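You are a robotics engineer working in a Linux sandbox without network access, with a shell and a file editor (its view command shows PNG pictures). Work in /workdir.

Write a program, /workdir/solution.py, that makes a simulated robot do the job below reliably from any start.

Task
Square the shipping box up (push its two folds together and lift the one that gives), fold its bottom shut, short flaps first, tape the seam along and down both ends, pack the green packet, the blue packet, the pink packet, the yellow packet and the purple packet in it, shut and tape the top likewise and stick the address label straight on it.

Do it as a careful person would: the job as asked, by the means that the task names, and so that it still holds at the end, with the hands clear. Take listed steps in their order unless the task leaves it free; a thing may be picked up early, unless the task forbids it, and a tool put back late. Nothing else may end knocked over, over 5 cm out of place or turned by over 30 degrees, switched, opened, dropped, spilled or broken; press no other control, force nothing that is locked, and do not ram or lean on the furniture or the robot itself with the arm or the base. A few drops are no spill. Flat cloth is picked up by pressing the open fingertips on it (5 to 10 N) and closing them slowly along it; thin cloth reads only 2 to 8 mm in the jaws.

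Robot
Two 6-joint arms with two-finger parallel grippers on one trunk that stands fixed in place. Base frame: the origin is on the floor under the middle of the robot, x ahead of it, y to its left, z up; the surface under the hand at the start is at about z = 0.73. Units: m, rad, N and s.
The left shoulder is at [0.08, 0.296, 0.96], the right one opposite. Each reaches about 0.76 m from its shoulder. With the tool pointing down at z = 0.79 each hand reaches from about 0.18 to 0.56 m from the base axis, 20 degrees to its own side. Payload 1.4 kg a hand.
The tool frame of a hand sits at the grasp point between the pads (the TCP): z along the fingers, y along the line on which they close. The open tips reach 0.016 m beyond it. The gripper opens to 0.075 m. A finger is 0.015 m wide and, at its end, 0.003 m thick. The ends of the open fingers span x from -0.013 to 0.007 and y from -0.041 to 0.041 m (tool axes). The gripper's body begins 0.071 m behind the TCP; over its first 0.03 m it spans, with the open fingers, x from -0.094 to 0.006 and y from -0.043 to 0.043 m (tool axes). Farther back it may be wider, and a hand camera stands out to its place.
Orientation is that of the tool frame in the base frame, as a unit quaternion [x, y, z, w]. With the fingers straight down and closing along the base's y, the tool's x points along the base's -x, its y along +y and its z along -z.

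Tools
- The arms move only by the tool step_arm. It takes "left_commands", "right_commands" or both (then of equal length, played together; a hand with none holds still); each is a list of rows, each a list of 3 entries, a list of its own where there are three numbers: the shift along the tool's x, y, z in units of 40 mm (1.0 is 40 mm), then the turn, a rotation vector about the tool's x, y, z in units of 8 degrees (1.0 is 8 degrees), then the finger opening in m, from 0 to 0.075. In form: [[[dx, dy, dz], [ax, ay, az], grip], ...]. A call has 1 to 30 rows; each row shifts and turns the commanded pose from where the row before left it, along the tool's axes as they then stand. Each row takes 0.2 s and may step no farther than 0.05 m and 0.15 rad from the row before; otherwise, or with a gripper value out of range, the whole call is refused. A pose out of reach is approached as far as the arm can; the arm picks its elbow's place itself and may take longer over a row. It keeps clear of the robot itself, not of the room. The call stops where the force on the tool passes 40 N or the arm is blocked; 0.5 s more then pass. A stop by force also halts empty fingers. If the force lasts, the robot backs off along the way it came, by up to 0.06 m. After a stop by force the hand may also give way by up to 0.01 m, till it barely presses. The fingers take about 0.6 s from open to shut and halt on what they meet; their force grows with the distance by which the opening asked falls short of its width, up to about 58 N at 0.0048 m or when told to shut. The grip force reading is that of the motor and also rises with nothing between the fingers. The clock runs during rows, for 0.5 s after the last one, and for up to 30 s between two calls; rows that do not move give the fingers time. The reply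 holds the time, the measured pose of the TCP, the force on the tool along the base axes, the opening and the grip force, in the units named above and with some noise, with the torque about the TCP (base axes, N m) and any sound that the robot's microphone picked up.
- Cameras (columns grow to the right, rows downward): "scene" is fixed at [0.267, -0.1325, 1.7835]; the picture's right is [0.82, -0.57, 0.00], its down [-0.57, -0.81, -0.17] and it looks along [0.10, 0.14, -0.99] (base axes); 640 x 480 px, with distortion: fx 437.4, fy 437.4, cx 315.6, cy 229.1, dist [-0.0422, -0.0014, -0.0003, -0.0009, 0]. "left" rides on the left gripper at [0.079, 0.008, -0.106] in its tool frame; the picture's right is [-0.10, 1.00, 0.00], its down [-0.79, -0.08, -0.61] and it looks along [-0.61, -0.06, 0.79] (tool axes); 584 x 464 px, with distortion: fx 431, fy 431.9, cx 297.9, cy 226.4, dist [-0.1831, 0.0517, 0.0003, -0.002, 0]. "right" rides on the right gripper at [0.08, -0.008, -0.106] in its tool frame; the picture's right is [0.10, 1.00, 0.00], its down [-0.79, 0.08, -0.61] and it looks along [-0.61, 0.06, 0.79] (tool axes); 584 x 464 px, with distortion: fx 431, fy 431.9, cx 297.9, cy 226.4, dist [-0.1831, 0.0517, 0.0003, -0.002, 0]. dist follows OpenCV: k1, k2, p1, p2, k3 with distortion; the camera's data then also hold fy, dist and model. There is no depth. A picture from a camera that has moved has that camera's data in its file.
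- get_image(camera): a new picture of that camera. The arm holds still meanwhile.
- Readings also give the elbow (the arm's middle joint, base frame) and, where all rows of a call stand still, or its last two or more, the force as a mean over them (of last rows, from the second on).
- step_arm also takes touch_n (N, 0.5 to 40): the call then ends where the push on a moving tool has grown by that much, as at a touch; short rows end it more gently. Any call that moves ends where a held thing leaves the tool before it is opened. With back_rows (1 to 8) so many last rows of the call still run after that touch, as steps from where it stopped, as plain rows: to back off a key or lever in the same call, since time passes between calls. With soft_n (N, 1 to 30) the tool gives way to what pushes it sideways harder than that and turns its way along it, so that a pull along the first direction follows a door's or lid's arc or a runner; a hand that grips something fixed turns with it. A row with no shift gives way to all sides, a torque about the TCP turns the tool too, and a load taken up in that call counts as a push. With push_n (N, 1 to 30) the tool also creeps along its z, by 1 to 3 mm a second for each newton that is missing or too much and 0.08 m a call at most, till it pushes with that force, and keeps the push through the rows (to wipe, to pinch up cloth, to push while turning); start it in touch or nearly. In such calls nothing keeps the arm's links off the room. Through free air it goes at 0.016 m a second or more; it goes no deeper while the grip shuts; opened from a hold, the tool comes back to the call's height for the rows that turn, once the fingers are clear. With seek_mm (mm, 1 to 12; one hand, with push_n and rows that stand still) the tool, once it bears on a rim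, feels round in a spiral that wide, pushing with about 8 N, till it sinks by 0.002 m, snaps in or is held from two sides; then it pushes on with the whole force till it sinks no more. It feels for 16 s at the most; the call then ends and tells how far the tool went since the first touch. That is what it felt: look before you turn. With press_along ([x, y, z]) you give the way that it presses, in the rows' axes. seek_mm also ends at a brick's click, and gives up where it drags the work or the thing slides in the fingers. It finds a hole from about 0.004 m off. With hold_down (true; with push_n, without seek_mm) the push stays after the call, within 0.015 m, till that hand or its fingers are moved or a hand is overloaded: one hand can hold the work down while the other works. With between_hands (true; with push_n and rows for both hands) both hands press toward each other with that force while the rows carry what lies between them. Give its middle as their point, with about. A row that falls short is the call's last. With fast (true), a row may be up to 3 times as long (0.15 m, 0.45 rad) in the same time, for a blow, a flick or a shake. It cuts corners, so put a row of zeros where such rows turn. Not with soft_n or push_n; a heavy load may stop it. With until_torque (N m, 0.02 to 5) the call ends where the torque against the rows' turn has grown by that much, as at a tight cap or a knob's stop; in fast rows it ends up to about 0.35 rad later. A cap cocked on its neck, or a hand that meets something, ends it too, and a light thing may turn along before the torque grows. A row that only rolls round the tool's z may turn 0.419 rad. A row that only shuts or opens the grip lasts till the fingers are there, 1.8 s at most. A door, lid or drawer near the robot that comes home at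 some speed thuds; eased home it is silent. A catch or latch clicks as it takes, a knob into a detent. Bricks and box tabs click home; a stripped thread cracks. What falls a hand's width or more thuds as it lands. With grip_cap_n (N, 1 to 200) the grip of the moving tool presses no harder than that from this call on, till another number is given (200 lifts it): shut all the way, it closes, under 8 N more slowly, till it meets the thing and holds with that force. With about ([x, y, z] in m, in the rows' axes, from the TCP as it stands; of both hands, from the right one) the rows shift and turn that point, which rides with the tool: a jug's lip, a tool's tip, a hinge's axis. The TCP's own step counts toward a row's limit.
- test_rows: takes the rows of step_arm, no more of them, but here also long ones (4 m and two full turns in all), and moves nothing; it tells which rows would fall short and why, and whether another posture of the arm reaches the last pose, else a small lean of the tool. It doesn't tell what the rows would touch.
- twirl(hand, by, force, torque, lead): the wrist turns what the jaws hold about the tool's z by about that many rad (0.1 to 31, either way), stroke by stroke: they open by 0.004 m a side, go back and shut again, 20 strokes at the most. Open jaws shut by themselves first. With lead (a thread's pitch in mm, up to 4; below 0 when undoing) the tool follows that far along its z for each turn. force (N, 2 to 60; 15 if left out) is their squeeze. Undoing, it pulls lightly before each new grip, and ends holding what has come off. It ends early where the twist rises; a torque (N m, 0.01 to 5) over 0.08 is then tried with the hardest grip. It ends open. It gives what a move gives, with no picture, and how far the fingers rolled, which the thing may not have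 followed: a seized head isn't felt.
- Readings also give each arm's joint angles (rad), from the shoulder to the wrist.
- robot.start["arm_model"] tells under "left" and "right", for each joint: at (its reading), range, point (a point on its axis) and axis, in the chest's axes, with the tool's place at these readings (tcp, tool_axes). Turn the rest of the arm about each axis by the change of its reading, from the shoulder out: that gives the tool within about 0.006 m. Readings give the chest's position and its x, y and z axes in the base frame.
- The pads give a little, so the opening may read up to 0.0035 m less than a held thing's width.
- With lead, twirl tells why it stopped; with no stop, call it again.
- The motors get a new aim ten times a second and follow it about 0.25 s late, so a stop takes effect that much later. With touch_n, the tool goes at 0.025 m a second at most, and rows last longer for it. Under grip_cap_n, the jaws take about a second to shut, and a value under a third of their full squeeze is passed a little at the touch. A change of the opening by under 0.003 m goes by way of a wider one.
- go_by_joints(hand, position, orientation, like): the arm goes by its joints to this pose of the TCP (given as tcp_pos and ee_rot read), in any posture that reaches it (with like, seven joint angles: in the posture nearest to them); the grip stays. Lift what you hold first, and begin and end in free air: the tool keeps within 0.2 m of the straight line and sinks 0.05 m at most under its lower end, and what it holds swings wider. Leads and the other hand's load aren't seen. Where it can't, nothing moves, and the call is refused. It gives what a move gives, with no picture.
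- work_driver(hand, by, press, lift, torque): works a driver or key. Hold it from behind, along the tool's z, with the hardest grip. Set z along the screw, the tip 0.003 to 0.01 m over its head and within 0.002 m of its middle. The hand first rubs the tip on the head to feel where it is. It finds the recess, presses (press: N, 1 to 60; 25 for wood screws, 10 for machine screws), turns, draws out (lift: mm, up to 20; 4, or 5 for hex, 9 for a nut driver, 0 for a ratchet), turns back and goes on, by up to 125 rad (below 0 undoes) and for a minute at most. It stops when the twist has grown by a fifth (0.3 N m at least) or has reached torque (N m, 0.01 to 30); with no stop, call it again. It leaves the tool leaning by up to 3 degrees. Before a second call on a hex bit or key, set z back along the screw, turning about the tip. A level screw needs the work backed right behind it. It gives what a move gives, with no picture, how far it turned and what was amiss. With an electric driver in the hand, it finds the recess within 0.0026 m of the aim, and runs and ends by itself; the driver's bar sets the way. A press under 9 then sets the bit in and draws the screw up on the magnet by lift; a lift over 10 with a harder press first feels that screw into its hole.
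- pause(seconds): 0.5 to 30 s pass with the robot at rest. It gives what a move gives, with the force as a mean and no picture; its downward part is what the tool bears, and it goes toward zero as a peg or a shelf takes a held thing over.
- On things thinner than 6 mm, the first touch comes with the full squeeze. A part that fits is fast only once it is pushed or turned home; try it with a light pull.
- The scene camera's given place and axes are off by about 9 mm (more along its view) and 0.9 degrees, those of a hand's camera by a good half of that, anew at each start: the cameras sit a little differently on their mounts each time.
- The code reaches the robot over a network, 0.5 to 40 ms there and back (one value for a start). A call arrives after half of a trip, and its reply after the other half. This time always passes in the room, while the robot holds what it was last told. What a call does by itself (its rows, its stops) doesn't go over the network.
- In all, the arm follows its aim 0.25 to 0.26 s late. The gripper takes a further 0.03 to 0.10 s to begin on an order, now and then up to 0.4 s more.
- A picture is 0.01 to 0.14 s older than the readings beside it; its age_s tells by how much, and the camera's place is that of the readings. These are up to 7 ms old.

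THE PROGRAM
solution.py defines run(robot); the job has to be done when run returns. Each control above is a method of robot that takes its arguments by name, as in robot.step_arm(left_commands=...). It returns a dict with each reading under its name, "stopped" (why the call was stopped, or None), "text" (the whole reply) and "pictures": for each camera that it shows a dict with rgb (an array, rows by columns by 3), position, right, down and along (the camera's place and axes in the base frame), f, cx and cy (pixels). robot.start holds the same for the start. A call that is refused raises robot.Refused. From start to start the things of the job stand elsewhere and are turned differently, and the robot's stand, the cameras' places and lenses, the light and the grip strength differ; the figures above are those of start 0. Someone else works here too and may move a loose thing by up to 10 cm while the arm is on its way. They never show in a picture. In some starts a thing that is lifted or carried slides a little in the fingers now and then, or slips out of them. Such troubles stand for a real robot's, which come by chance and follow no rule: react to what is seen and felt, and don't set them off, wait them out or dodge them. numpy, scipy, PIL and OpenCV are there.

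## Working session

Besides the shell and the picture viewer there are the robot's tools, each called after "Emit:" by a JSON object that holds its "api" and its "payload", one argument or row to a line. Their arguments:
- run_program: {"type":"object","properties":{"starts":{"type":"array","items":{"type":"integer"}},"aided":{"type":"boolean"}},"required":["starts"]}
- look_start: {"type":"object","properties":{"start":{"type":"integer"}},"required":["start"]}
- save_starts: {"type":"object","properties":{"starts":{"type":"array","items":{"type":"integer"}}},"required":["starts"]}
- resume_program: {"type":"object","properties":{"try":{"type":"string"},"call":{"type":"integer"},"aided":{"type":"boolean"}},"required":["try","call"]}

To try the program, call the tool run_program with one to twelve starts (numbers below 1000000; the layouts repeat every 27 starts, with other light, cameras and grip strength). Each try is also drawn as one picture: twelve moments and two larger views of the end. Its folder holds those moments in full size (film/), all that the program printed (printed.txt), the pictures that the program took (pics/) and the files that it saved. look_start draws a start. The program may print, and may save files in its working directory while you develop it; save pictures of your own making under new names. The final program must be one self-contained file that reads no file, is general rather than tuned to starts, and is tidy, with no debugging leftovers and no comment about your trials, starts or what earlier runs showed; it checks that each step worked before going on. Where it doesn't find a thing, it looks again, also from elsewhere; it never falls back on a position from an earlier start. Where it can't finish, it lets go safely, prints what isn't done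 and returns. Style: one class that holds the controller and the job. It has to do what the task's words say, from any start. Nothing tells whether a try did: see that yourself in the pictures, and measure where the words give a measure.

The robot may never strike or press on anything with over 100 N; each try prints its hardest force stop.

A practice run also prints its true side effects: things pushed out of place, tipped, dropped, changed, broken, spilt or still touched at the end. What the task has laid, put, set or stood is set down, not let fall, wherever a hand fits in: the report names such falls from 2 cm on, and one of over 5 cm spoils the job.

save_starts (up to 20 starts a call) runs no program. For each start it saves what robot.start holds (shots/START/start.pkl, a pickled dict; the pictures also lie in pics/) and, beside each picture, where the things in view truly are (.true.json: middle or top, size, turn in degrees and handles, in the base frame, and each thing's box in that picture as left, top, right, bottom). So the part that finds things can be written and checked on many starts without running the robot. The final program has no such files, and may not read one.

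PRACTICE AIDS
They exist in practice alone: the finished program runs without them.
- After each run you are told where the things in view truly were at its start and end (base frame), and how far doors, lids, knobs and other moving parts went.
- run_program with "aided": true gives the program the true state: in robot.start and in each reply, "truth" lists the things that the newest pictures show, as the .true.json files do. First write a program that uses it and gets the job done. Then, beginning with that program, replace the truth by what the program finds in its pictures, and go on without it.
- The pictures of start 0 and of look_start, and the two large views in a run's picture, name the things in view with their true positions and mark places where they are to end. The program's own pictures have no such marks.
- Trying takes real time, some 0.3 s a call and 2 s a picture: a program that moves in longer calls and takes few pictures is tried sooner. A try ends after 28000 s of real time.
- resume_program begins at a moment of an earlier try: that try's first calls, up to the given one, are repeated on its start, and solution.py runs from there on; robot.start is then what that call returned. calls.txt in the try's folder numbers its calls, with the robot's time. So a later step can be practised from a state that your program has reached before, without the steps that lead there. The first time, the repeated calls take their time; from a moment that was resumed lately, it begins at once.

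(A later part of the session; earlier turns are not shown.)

Emit:
{"api": "resume_program", "payload": {
  "try": "runs/043_start9",
  "call": 136,
  "aided": true
}}

```text
start 9: the program ran to its end; ended at 361 s after 20 calls; force stops 0; side effects: parcel back top is still touched; parcel front top is still touched; picture: runs/047_start9/film.png
truly, at the start (base frame, m): shipping box middle [0.415, 0.185, 0.732], turned -90.0 degrees; green packet middle [0.61, 0.27, 0.746], turned -87.0 degrees; shipping box inside top [0.37, 0.185, 0.818], turned -90.0 degrees; blue packet middle [0.61, 0.15, 0.745], turned -92.0 degrees; pink packet middle [0.654, 0.033, 0.742], turned -7.0 degrees; yellow packet middle [0.651, -0.132, 0.744], turned -78.0 degrees; purple packet middle [0.391, -0.2, 0.742], turned 75.0 degrees; address label middle [0.48, -0.2, 0.805], turned -90.0 degrees; shipping box back bottom flap middle [0.321, 0.015, 0.742], turned to 0.0 degrees (shut 90.0, open 0.0); shipping box back wall middle [0.415, 0.015, 0.742], turned to 178.0 degrees (shut 90.0, open 0.0); shipping box left bottom flap middle [0.325, 0.22, 0.739], turned to 0.0 degrees (shut 90.0, open 0.0); shipping box back top flap middle [0.509, 0.015, 0.742], turned to 0.0 degrees (shut 90.0, open 0.0); label feeder middle [0.506, -0.2, 0.767], turned -90.0 degrees; shipping box front bottom flap middle [0.321, 0.185, 0.732], turned to 0.0 degrees (shut 90.0, open 0.0); shipping box left wall middle [0.415, 0.22, 0.739], turned to 2.0 degrees (shut 90.0, open 0.0); shipping box left top flap middle [0.505, 0.22, 0.739], turned to 0.0 degrees (shut 90.0, open 0.0)
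truly, at the end (base frame, m): shipping box middle [0.378, 0.152, 0.796], turned 22.0 degrees; green packet middle [0.61, 0.27, 0.746], turned -87.0 degrees; shipping box inside top [0.406, 0.069, 0.751], turned 22.0 degrees; blue packet middle [0.61, 0.15, 0.745], turned -92.0 degrees; pink packet middle [0.654, 0.033, 0.742], turned -7.0 degrees; yellow packet middle [0.651, -0.132, 0.744], turned -78.0 degrees; purple packet middle [0.391, -0.2, 0.742], turned 75.0 degrees; address label middle [0.48, -0.2, 0.805], turned -90.0 degrees; shipping box back top flap middle [0.447, 0.006, 0.887], turned to 17.0 degrees (shut 90.0, open 0.0); shipping box front top flap middle [0.394, 0.141, 0.886], turned to 21.9 degrees (shut 90.0, open 0.0); shipping box right top flap middle [0.488, 0.102, 0.837], turned to 84.1 degrees (shut 90.0, open 0.0); shipping box back wall middle [0.442, -0.01, 0.796], turned to 89.7 degrees (shut 90.0, open 0.0); shipping box right wall middle [0.522, 0.116, 0.781], turned to 90.2 degrees (shut 90.0, open 0.0); shipping box right bottom flap middle [0.477, 0.098, 0.74], turned to 89.9 degrees (shut 90.0, open 0.0); shipping box back bottom flap middle [0.42, 0.028, 0.745], turned to 90.0 degrees (shut 90.0, open 0.0); shipping box front bottom flap middle [0.389, 0.109, 0.745], turned to 90.1 degrees (shut 90.0, open 0.0)
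truly, parts that move: shipping box back bottom flap turns from 90 (shut) to 0 (open) degrees: 0 at the start, 0 to 90.1 on the way, 90 at the end; shipping box back wall turns from 90 (shut) to 0 (open) degrees: 178 at the start, 89.7 to 178 on the way, 89.7 at the end; shipping box left bottom flap turns from 90 (shut) to 0 (open) degrees: 0 at the start, 0 to 89.9 on the way, 89.9 at the end; shipping box back top flap turns from 90 (shut) to 0 (open) degrees: 0 at the start, 0 to 17 on the way, 17 at the end; shipping box front bottom flap turns from 90 (shut) to 0 (open) degrees: 0 at the start, 0 to 90.2 on the way, 90.1 at the end; shipping box left wall turns from 90 (shut) to 0 (open) degrees: 2 at the start, 2 to 90 on the way, 90 at the end; shipping box left top flap turns from 90 (shut) to 0 (open) degrees: 0 at the start, 0 to 135.3 on the way, 81.5 at the end; shipping box front top flap turns from 90 (shut) to 0 (open) degrees: 0.9 at the start, 0.7 to 21.9 on the way, 21.9 at the end
Traceback (most recent call last):
  File "solution.py", line 1285, in run
    try: main(d)
         ~~~~^^^
  File "solution.py", line 1382, in main
    d.fold_long(); true_box(d); d.mark('long2')
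    ~~~~~~~~~~~^^
  File "solution.py", line 964, in fold_long
    assert DRY or part.start != 3 or self.box.flaps[self.upper_end(), 2:].min() > 30
           ^^^^^^^^^^^^^^^^^^^^^^^^^^^^^^^^^^^^^^^^^^^^^^^^^^^^^^^^^^^^^^^^^^^^^^^^^
AssertionError
```

```bash
cd /workdir; cut -c1-170 runs/047_start9/log.txt | grep -v '^#[0-9]* [0-9.]* |[lr] [^|]*$' | tail -50
```

```text
#137 BOX [0.369 0.14  0.782] a [-0.17 -0.98 -0.  ] h [ 0. -0.  1.] skew 90.0 [[90, 90, 90, 90], [0, 0, 1, 0]] err 0.5
#137 short (np.float64(1.0), array([210.    , -13.1335,  70.    ,  50.1681,  27.6691, -13.2836,   1.8898,   9.0814])) (np.float64(1.0), array([129.9589,  30.2803,  40.   
#140 313.2 |l [0.378 0.221 0.885] e[-1.6 -2.1 -2. ] 0.8d F[-1.2 -4.4 -2.1] g0.0/46 |r [0.355 0.053 0.882] e[ 0.5 -1.  -0.6] 0.3d F[ 0.8  5.7 -2.6] g0.2/41  
#140 BOX [0.369 0.138 0.782] a [-0.17 -0.99  0.  ] h [-0.  0.  1.] skew 90.0 [[90, 90, 90, 90], [50, 48, 1, 0]] err 0.8
#141 315.3 |l [0.378 0.218 0.797] e[-2.   0.6 -3.7] 0.6d F[ 0.1  2.5 -0.9] g0.0/46 |r [0.355 0.061 0.801] e[ 0.4 -3.  -0.6] 0.5d F[ 0.1 -1.1 -4.3] g0.2/40  
#141 BOX [0.369 0.137 0.782] a [-0.17 -0.99 -0.  ] h [-0.  0.  1.] skew 90.0 [[90, 90, 90, 90], [135, 139, 1, 0]] err 0.7
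#142 325.8  
#142 BOX [0.369 0.137 0.782] a [-0.17 -0.99 -0.  ] h [ 0. -0.  1.] skew 90.0 [[90, 90, 90, 90], [135, 139, 1, 0]] err 0.8
#143 328.1 |l [0.381 0.222 0.886] e[ 1.6 -1.3 -1.4] 0.4d F[-1.2  1.6  3.8] g0.0/46 |r [0.356 0.052 0.882] e[ 0.9 -1.5 -1.2] 0.5d F[0.3 0.9 0.3] g0.2/40  
#143 BOX [0.369 0.138 0.782] a [-0.17 -0.99 -0.  ] h [-0. -0.  1.] skew 90.0 [[90, 90, 90, 90], [82, 84, 1, 0]] err 0.8
#145 BOX [0.369 0.138 0.782] a [-0.17 -0.99 -0.  ] h [ 0. -0.  1.] skew 90.0 [[90, 90, 90, 90], [82, 84, 1, 0]] err 0.8
#145 steer left 1.0 [0. 0.]
#152 BOX [0.393 0.064 0.782] a [-0.9  -0.44 -0.  ] h [-0. -0.  1.] skew 90.0 [[90, 90, 90, 90], [82, 84, 1, 0]] err 0.6
#152 MARK yawed
#152 long 1.0 [134.9156 -35.4502  47.2657  55.7672 -14.0372 -27.3179  -3.4627  11.2311] 1.0 [ 0.09   52.     45.0492 69.2043 20.749 ]
#155 359.5 |l [0.435 0.178 0.905] e[ 2.1 -0.3 -1.1] 0.4d F[ 1.2 -4.8  1.1] g0.0/46 |r [0.505 0.021 0.898] e[-1.8 -2.1 -6. ] 1.2d F[-1.7  6.9 -0.2] g0.2/40  
#155 BOX [0.395 0.067 0.783] a [-0.91 -0.41 -0.  ] h [-0. -0.  1.] skew 90.0 [[90, 90, 90, 90], [82, 84, 14, 13]] err 0.7
#156 361.3 |l [0.469 0.173 0.903] e[19.5 24.5 15.4] 6.7d F[  7.6 -16.6  -9.7] g0.0/46 |r [0.523 0.032 0.899] e[ 32.7 -23.4  11.2] 6.1d F[-3.7 14.2 -8.7] g0.2/40  
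#156 BOX [0.41  0.071 0.796] a [-0.92 -0.37  0.12] h [0.11 0.04 0.99] skew 90.2 [[90, 90, 90, 90], [82, 84, 22, 17]] err 0.7
#156 Traceback (most recent call last):
  File "solution.py", line 1285, in run
    try: main(d)
         ~~~~^^^
  File "solution.py", line 1382, in main
    d.fold_long(); true_box(d); d.mark('long2')
    ~~~~~~~~~~~^^
  File "solution.py", line 964, in fold_long
    assert DRY or part.start != 3 or self.box.flaps[self.upper_end(), 2:].min() > 30
           ^^^^^^^^^^^^^^^^^^^^^^^^^^^^^^^^^^^^^^^^^^^^^^^^^^^^^^^^^^^^^^^^^^^^^^^^^
AssertionError

#156 MARK end
```

```bash
cd /workdir; wc -l src/*.py dev/*.py
```

```text
   131 src/00_head.py
   105 src/10_arm.py
   112 src/20_move.py
   151 src/25_room.py
   185 src/30_calib.py
    18 src/40_box.py
    82 src/45_square.py
    82 src/50_turn.py
   104 src/55_flaps.py
    90 src/60_gun.py
    60 src/65_tape.py
   107 src/70_pack.py
    60 dev/ba.py
    42 dev/ba2.py
    49 dev/core.py
    29 dev/dry.py
     3 dev/e1.py
    11 dev/e10.py
    26 dev/e11.py
    31 dev/e12.py
    45 dev/e13.py
    39 dev/e14.py
    32 dev/e15.py
    36 dev/e16.py
    18 dev/e17.py
    11 dev/e18.py
    16 dev/e19.py
    23 dev/e2.py
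    13 dev/e3.py
    37 dev/e4.py
     8 dev/e5.py
    18 dev/e6.py
    19 dev/e7.py
     9 dev/e8.py
     4 dev/e9.py
    19 dev/e_cal.py
    45 dev/fitk.py
   148 dev/harness.py
    45 dev/kin.py
   121 dev/lib.py
    23 dev/mk.py
    14 dev/mkcal.py
    17 dev/mont.py
    27 dev/plot.py
    44 dev/t_anchor.py
    25 dev/t_cal.py
    27 dev/t_fit2.py
    17 dev/t_fric.py
    27 dev/t_pack.py
    21 dev/t_pick.py
     9 dev/t_place.py
    33 dev/t_poses.py
     7 dev/t_short.py
    29 dev/t_tape.py
    15 dev/t_tape2.py
  2519 total
```

```bash
cd /workdir; cat src/00_head.py src/10_arm.py src/20_move.py
```

```text
"""Square up, tape, pack, close and label a shipping box with two soft six-joint arms."""
from collections import namedtuple
from functools import lru_cache, partial

import cv2
import numpy as np
from scipy.spatial.distance import cdist
from scipy.spatial.transform import Rotation

HANDS = ("left", "right")
SIDE = {"left": 1.0, "right": -1.0}
OTHER = {"left": "right", "right": "left"}
JOINTS = [0, 1, 3, 4, 5, 6]
X, Y, Z = np.eye(3)
OPEN = 0.075
TABLE = 0.73
ARM_ROOT, SHOULDER = np.array([0.06, 0.3, 0.0]), 0.02  # the left arm's upright axis from the chest; the shoulder from it
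LINKS = np.array([[0.0, 0.0, 0.264], [-0.06, 0.0, 0.245], [0.0, 0.0, 0.074]])  # of an arm that points straight up
WRIST_TO_TCP = np.array([0.044, 0.0, 0.1662])
STIFFNESS = np.array([80.0, 80.0, 80.0, 10.0, 10.0, 10.0])  # N m per rad
MOST_STRAIN = 0.5  # rad by which the aim may be turned beyond the hand
FRICTION = np.array([0.005, 0.012, 0.0125, 0.009, 0.008, 0.007])  # rad by which a joint trails its aim

# Postures (joint readings, the same for both arms): out of the way, and a tour that shows every joint's offset.
PARK = np.array([-0.45, -0.5, 1.9, 1.1, 1.57, 0.0])
TOUR = np.array([[0.0, -0.5, 1.9, 1.2, 1.5, -1.7], [0.7, -0.1, 2.4, 0.1, 2.2, -1.7], [0.9, 0.7, 1.2, 1.1, 2.3, -1.8],
                 [0.7, 0.7, 1.1, 0.9, 1.4, -1.3], [-0.1, 0.7, 1.4, 1.2, 0.8, -0.1], [0.4, 0.0, 2.3, 0.0, 0.8, 1.8],
                 [-0.1, 0.5, 1.4, 1.4, 0.8, 1.8], [0.9, 0.5, 1.1, 1.3, 1.8, 1.6], [0.3, 0.0, 1.7, 1.3, 1.5, 0.3]])

# A waypoint: the TCP, the tool's axes, the opening (None keeps it) and the force (and torque) to push with.
Way = namedtuple("Way", "place rot opening push", defaults=(None, (0.0, 0.0, 0.0)))

# The outcome of a search: how roomy the best route is, the route, its joint readings and its parameters.
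Choice = namedtuple("Choice", "score route path values")

# The box. Its axes run along the seam, from the front wall to the back wall, and from the bottom to the top.
# Walls are in the order left, right, front, back; flaps[0] are the bottom's angles (0 open, 90 shut), flaps[1] the top's.
Box = namedtuple("Box", "centre rot skew flaps")
LENGTH, WIDTH, CARD, FLAP = 0.24, 0.17, 0.0035, 0.086
END = LENGTH / 2 + CARD
HALF_HEIGHT = np.array([0.047, 0.047, 0.0505, 0.0505])
REACH = 0.066  # how far from its crease a flap is pushed
CREASE = ([0, 16, 60, 100, 150], [0, 1.9, 2.1, 1.7, 1.1])  # a flap's angle, and its moment in N m per m of crease
FLOOR = TABLE + 2 * CARD

PACKETS = {"green": (0.08, 0.05, 0.032), "blue": (0.082, 0.052, 0.03), "pink": (0.068, 0.044, 0.024),
           "yellow": (0.075, 0.046, 0.028), "purple": (0.074, 0.05, 0.024)}
# The short flaps stay shut only if they are bent far down inside, so the tall packets lie across the middle of the box.
SLOTS = {"green": (-0.01, 0.058), "blue": (-0.01, -0.057), "pink": (0.08, 0.028), "yellow": (-0.01, 0.001), "purple": (0.077, -0.028)}
BITE = 0.017  # how far below a packet's top the fingertips go

# The tape gun lying on its side: x to its nose, z up, from the middle of its outline.
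ROLLER, ROLLER_RADIUS = np.array([0.139, -0.051, 0.0]), 0.012
ROLL, ROLL_RADIUS = np.array([0.035, 0.008, 0.0]), 0.054
HANDLE = np.array([-0.055, -0.0175, -0.019])  # where the fingertips go
BACKWARD_LEAN = 8.0
TAIL = 0.055  # how far the tape goes down the end walls
WALL_PRESS, TOP_PRESS = 4.7, 6.0  # enough to stick the tape, too little to twist the gun in the jaws
LAST_TILT, CUT_TILT = -52.0, -28.0  # on the far wall the blade stands clear at the first and bites at the second
GUN_MASS, GUN_BALANCE, GUN_HEIGHT = 0.47, np.array([-0.01, -0.005, 0.0]), 0.029
GUN_PARTS = [((-0.093, -0.017, 0.0), (0.062, 0.012, 0.016)), ((0.035, 0.008, 0.0), (0.054, 0.054, 0.029)),
             ((0.115, -0.03, 0.0), (0.038, 0.033, 0.029))]

# Solid things are blocks: a centre, axes and half sizes.
FIXED = [(np.array([0.5, 0.0, TABLE - 0.5]), np.eye(3), np.array([2.0, 2.0, 0.5])),
         (np.array([0.055, 0.0, 0.85]), np.eye(3), np.array([0.115, 0.41, 0.04]))]
BERTH = 0.016  # the room that moving parts want around them


class Setback(Exception):
    """A step can't be done as things stand."""


def unit(v):
    v = np.asarray(v, float)
    return v / np.sqrt(v @ v)


def turn(vector):
    """Rotation matrix of a rotation vector."""
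    return cv2.Rodrigues(np.asarray(vector, float))[0]


def spun(axis, angles):
    """Rotation matrices about the x, y or z axis (0, 1, 2)."""
    out, i, k = np.zeros(np.shape(angles) + (3, 3)), (axis + 1) % 3, (axis + 2) % 3
    cos, sin = np.cos(angles), np.sin(angles)
    out[..., axis, axis], out[..., i, i], out[..., k, k], out[..., k, i], out[..., i, k] = 1, cos, cos, sin, -sin
    return out


def about(axis, degrees):
    return turn(unit(axis) * np.radians(degrees))


def turn_of(matrix):
    """Rotation vector of a rotation matrix."""
    return Rotation.from_matrix(matrix).as_rotvec()


def axes(z, y):
    """Tool axes with the fingers along z, closing as nearly as possible along y."""
    z = unit(z)
    y = unit(y - z * np.dot(y, z))
    return np.array([cross(y, z), y, z]).T


def leaning(forward, leftward, spin=0.0):
    """Tool axes with the fingers down, leaning toward +x and +y and spun about the vertical by so many degrees."""
    return axes([np.tan(np.radians(forward)), np.tan(np.radians(leftward)), -1], about(Z, spin) @ Y)


def heading(v):
    return np.degrees(np.arctan2(v[1], v[0]))


def touch(point, rot, opening=None, push=(0.0, 0.0, 0.0)):
    """The waypoint that brings the fingertips to a point."""
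    return Way(point - rot[:, 2] * 0.015, rot, opening, np.array(push, float))


def skew(v):
    out = np.zeros(v.shape[:-1] + (3, 3))
    out[..., 2, 1], out[..., 0, 2], out[..., 1, 0] = v[..., 0], v[..., 1], v[..., 2]
    return out - np.swapaxes(out, -1, -2)


def cross(a, b):
    return a[..., [1, 2, 0]] * b[..., [2, 0, 1]] - a[..., [2, 0, 1]] * b[..., [1, 2, 0]]


class BoxPacker:
    """Controller and job. Poses are true poses in a frame level with the table; joints are as the motors read them."""

    def __init__(self, robot):
        self.robot = robot
        self.state = robot.start
        self.base = (np.array(self.state["chest axes"]).T, np.array(self.state["chest position"]))
        self.low, self.high = np.array(self.state["arm_model"]["left"]["range"])[JOINTS].T
        self.low[2] = 0.4  # short of the straight elbow
        self.offset = {hand: np.zeros(6) for hand in HANDS}
        self.aim = {hand: self.joints(hand) for hand in HANDS}
        self.goal = dict(self.aim)
        self.lead = {hand: np.zeros(6) for hand in HANDS}
        self.push = {hand: np.zeros(6) for hand in HANDS}
        self.grip = dict.fromkeys(HANDS, OPEN)
        self.load = dict.fromkeys(HANDS)
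        self.cargo = {hand: np.zeros((0, 5)) for hand in HANDS}
        self.adrift = set()
        self.random = np.random.default_rng(0)
        self.box, self.things = None, {}
        self.mount, self.lens = {}, {}
        for name, picture in self.state["pictures"].items():
            place = np.array(picture["position"])
            rot = Rotation.from_matrix(np.column_stack([picture[k] for k in ("right", "down", "along")])).as_matrix()
            if name in HANDS:
                tcp, tool = self.forward(name, self.joints(name))[:2]
                place, rot = tool.T @ (place - tcp), tool.T @ rot
            self.mount[name] = (place, rot)
            self.lens[name] = (np.array([[picture["f"], 0, picture["cx"]], [0, picture["fy"], picture["cy"]], [0, 0, 1]]),
                               np.array(picture["dist"], float))

    # ---------------------------------------------------------------- kinematics (for one posture or a stack)

    def forward(self, hand, q):
        """TCP, tool axes, and a point and the direction of each joint's axis."""
        side, (chest, origin) = SIDE[hand], self.base
        plane = chest @ spun(2, -side * q[..., 0])
        links = plane[..., None, :, :] @ spun(1, np.cumsum(q[..., 1:4], -1))
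        tool = links[..., 2, :, :] @ spun(0, side * (np.pi / 2 - q[..., 4])) @ spun(2, -side * q[..., 5])
        points, spins = np.zeros(q.shape + (3,)), np.empty(q.shape + (3,))
        points[..., 0, :] = origin + chest @ (ARM_ROOT * [1, side, 1])
        points[..., 1, :] = plane[..., 0] * SHOULDER
        points[..., 2:5, :] = (links @ LINKS[:, :, None])[..., 0]
        points = np.cumsum(points, -2)
        spins[..., 0, :], spins[..., 1:4, :] = -side * chest[:, 2], plane[..., None, :, 1]
        spins[..., 4, :], spins[..., 5, :] = -side * links[..., 2, :, 0], -side * tool[..., 2]
        return points[..., 5, :] + tool @ WRIST_TO_TCP, tool, points, spins

    def sag(self, hand, q):
        """How far the links lie from the motors' readings under their own weight and the load."""
        tcp, rot, points, spins = self.forward(hand, q)
        mass, centre = self.load[hand] or (0.0, np.zeros(3))
        masses = np.array([0.0, 1.3, 0.9, 0.45, 0.35, 0.75 + mass])
        last = tcp + rot @ (0.75 * np.array([-0.035, 0, -0.095]) + mass * centre) / masses[5]
        centres = np.concatenate([(points[..., :5, :] + points[..., 1:, :]) / 2, last[..., None, :]], -2)
        beyond = np.triu(np.ones((6, 6))) * masses
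        lever = beyond @ centres - beyond.sum(1)[:, None] * points
        torque = 9.81 * (spins[..., 1] * lever[..., 0] - spins[..., 0] * lever[..., 1]) * [0, 1, 1, 1, 1, 1]
        return np.radians(torque * [0, 0.04, 0.04, 0.25, 0.25, 0.25] + 0.15 * np.tanh(torque / 0.05))

    def true_joints(self, hand, q):
        return q + self.offset[hand] + self.sag(hand, q)

    def pose_at(self, hand, q):
        return self.forward(hand, self.true_joints(hand, q))[:2]

    def joints(self, hand):
        return np.array(self.state[hand + "_joint angles"])[JOINTS]

    def pose(self, hand):
        """Where the hand truly is."""
        return self.pose_at(hand, self.joints(hand))

    def target(self, hand):
        """Where the hand was last sent."""
        return self.pose_at(hand, self.goal[hand])

    def inverse(self, hand, place, rot):
        """Elbow-up joint readings for a pose; they leave their range the more, the farther it is out of reach."""
        side, (chest, origin) = SIDE[hand], self.base
        wrist = (place - rot @ WRIST_TO_TCP - origin) @ chest - ARM_ROOT * [1, side, 1]
        yaw = np.arctan2(wrist[..., 1], wrist[..., 0])
        tool = spun(2, -yaw) @ chest.T @ rot
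        pitch = np.arctan2(-tool[..., 2, 2], tool[..., 0, 2]) + np.pi / 2
        out = np.hypot(wrist[..., 0], wrist[..., 1]) - SHOULDER - LINKS[2, 2] * np.sin(pitch)
        up = wrist[..., 2] - LINKS[2, 2] * np.cos(pitch)
        upper, fore = np.linalg.norm(LINKS[:2], axis=1)
        stretch = (out ** 2 + up ** 2 - upper ** 2 - fore ** 2) / (2 * upper * fore)
        bend = np.arccos(np.clip(stretch, -1, 1)) - np.maximum(stretch - 1, 0)
        shoulder = np.arctan2(out, up) - np.arctan2(fore * np.sin(bend), upper + fore * np.cos(bend))
        elbow = bend - np.arctan2(LINKS[1, 0], LINKS[1, 2])
        q = np.stack([-side * yaw, shoulder, elbow, pitch - shoulder - elbow, np.arccos(np.clip(-side * tool[..., 1, 2], -1, 1)),
                      -side * np.arctan2(tool[..., 1, 0], tool[..., 1, 1])], -1)
        return q - self.offset[hand] - self.sag(hand, q)

    def slack(self, q):
        """How far the joints are from the nearest end of their range."""
        return np.minimum(q - self.low, self.high - q).min()

    def posture(self, hand, place, rot):
        q = self.inverse(hand, place, rot)
        if self.slack(q) < 0.03:
            raise Setback("a pose is out of the %s arm's reach" % hand)
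        return q

    # ---------------------------------------------------------------- motion

    def wrench_map(self, hand, q):
        """Joint torques per force and torque at the TCP, and the wrench that bears the hand's load."""
        tcp, rot, points, spins = self.forward(hand, q + self.offset[hand])
        mass, centre = self.load[hand] or (0.0, np.zeros(3))
        weight = 9.81 * mass * Z
        return np.hstack([cross(spins, tcp - points), spins]), np.r_[weight, cross(rot @ centre, weight)]

    def effort(self, hand, arm=np.zeros(3)):
        """The force with which the hand pushes, so far from the TCP, from how far its joints trail their aim."""
        q = self.joints(hand)
        jac, load = self.wrench_map(hand, q)
        torque = STIFFNESS * (self.aim[hand] - q - 0.7 * self.lead[hand]) - jac @ load
        trust = 1 / (STIFFNESS * FRICTION)
        return np.linalg.lstsq((jac[:, :3] + jac[:, 3:] @ skew(arm)) * trust[:, None], torque * trust, rcond=None)[0]

    def send(self, tracks, **options):
        """Play tracks (hand -> a row each of joints, opening and push). False if the robot stopped early."""
        count = max(len(track) for track in tracks.values())
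        for first in range(0, count, 30):
            commands = {}
            for hand, track in tracks.items():
                place, rot = self.forward(hand, self.aim[hand])[:2]
                rows = []
                for i in range(first, min(count, first + 30)):
                    q, self.grip[hand], self.push[hand] = track[min(i, len(track) - 1)]
                    self.lead[hand] = np.clip(self.lead[hand] + 4 * (q - self.goal[hand]), -FRICTION, FRICTION)
                    jac, load = self.wrench_map(hand, q)
                    strain = jac @ (self.push[hand] + load) / STIFFNESS
                    strain *= min(1.0, MOST_STRAIN / (np.linalg.norm(jac[:, 3:].T @ strain) + 1e-9))
                    aim = np.clip(q + self.lead[hand] + strain, self.low + 0.02, self.high - 0.02)
                    while True:
                        new_place, new_rot = self.forward(hand, aim)[:2]
                        shift, twist = rot.T @ (new_place - place), turn_of(rot.T @ new_rot)
                        if np.linalg.norm(shift) < 0.049 and np.linalg.norm(twist) < 0.148:
                            break
                        aim = aim + 0.15 * (self.aim[hand] - aim)
                    self.goal[hand], self.aim[hand] = q, aim
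                    rows.append([(shift / 0.04).tolist(), (np.degrees(twist) / 8).tolist(), float(self.grip[hand])])
                    place, rot = new_place, new_rot
                commands[hand + "_commands"] = rows
            self.state = self.robot.step_arm(**commands, **options)
            if self.state["stopped"] or "out of reach" in self.state["text"]:
                for hand in tracks:
                    self.goal[hand], self.aim[hand] = self.joints(hand), self.joints(hand)
                    self.lead[hand], self.push[hand] = np.zeros(6), np.zeros(6)
                self.adrift |= set(tracks)
                return False
        return True

    def resync(self):
        """After a stop the robot's aim is known only roughly. In free air, set it anew."""
        for hand in sorted(self.adrift):
            place, rot = self.forward(hand, self.aim[hand])[:2]
            back = np.array(self.state["chest axes"]).T @ self.base[0].T
            place = self.state["chest position"] + back @ (place - self.base[1])
            try:
                self.state = self.robot.go_by_joints(hand=hand, position=place.tolist(),
                                                     orientation=Rotation.from_matrix(back @ rot).as_quat().tolist(),
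                                                     like=self.state[hand + "_joint angles"])
                self.adrift.discard(hand)
            except self.robot.Refused:
                pass

    @staticmethod
    def rows_between(a, b, speed):
        """How many rows it takes from one pose to another."""
        return max(np.linalg.norm(b[0] - a[0]) / min(0.042, speed * 0.2),
                   np.linalg.norm(turn_of(a[1].T @ b[1])) / min(0.13, speed * 0.8 + 0.03))

    def swing(self, speed=0.2, **paths):
        """Go through joint readings, or lists of them, on straight lines in joint space."""
        self.resync()
        tracks = {}
        for hand, path in paths.items():
            here, rows = self.goal[hand], []
            for there in np.reshape(path, (-1, 6)):
                shares = np.linspace(0, 1, 13)
                poses = [self.forward(hand, here + (there - here) * share) for share in shares]
                clock = np.cumsum([0] + [self.rows_between(a, b, speed) + 1e-6 for a, b in zip(poses, poses[1:])])
                rows += [here + (there - here) * np.interp(t, clock, shares) for t in np.linspace(0, clock[-1], int(clock[-1]) + 2)[1:]]
                rows.append(there)
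                here = there
            tracks[hand] = [(q, self.grip[hand], np.zeros(6)) for q in rows[:-1]]
        return self.send(tracks)

    def move(self, speed=0.1, wait=0, options=None, **routes):
        """Move one hand or both on straight lines through a waypoint or a list of them."""
        routes = {hand: route if isinstance(route, list) else [route] for hand, route in routes.items()}
        here = {hand: Way(*self.target(hand), self.grip[hand], self.push[hand]) for hand in routes}
        tracks = {hand: [] for hand in routes}
        for k in range(max(len(route) for route in routes.values())):
            there, count = {}, 1
            for hand, route in routes.items():
                way = Way(*route[min(k, len(route) - 1)])
                there[hand] = way._replace(opening=here[hand].opening if way.opening is None else way.opening,
                                           push=np.r_[way.push, np.zeros(3)][:6])
                count = max(count, self.rows_between(here[hand], way, speed),
                            np.linalg.norm((there[hand].push - here[hand].push)[:3]) / (1 + 10 * speed))
            for hand in routes:
                a, b = here[hand], there[hand]
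                twist = turn_of(a.rot.T @ b.rot)
                tracks[hand] += [(self.posture(hand, a.place + (b.place - a.place) * share, a.rot @ turn(twist * share)),
                                  b.opening, a.push + (b.push - a.push) * share)
                                 for share in np.linspace(0, 1, int(np.ceil(count)) + 1)[1:]]
            here = there
        return self.send({hand: track + track[-1:] * wait for hand, track in tracks.items()}, **(options or {}))

    def fingers(self, wait=3, options=None, **openings):
        return self.send({hand: [(self.goal[hand], opening, self.push[hand])] * wait for hand, opening in openings.items()},
                         **(options or {}))
```

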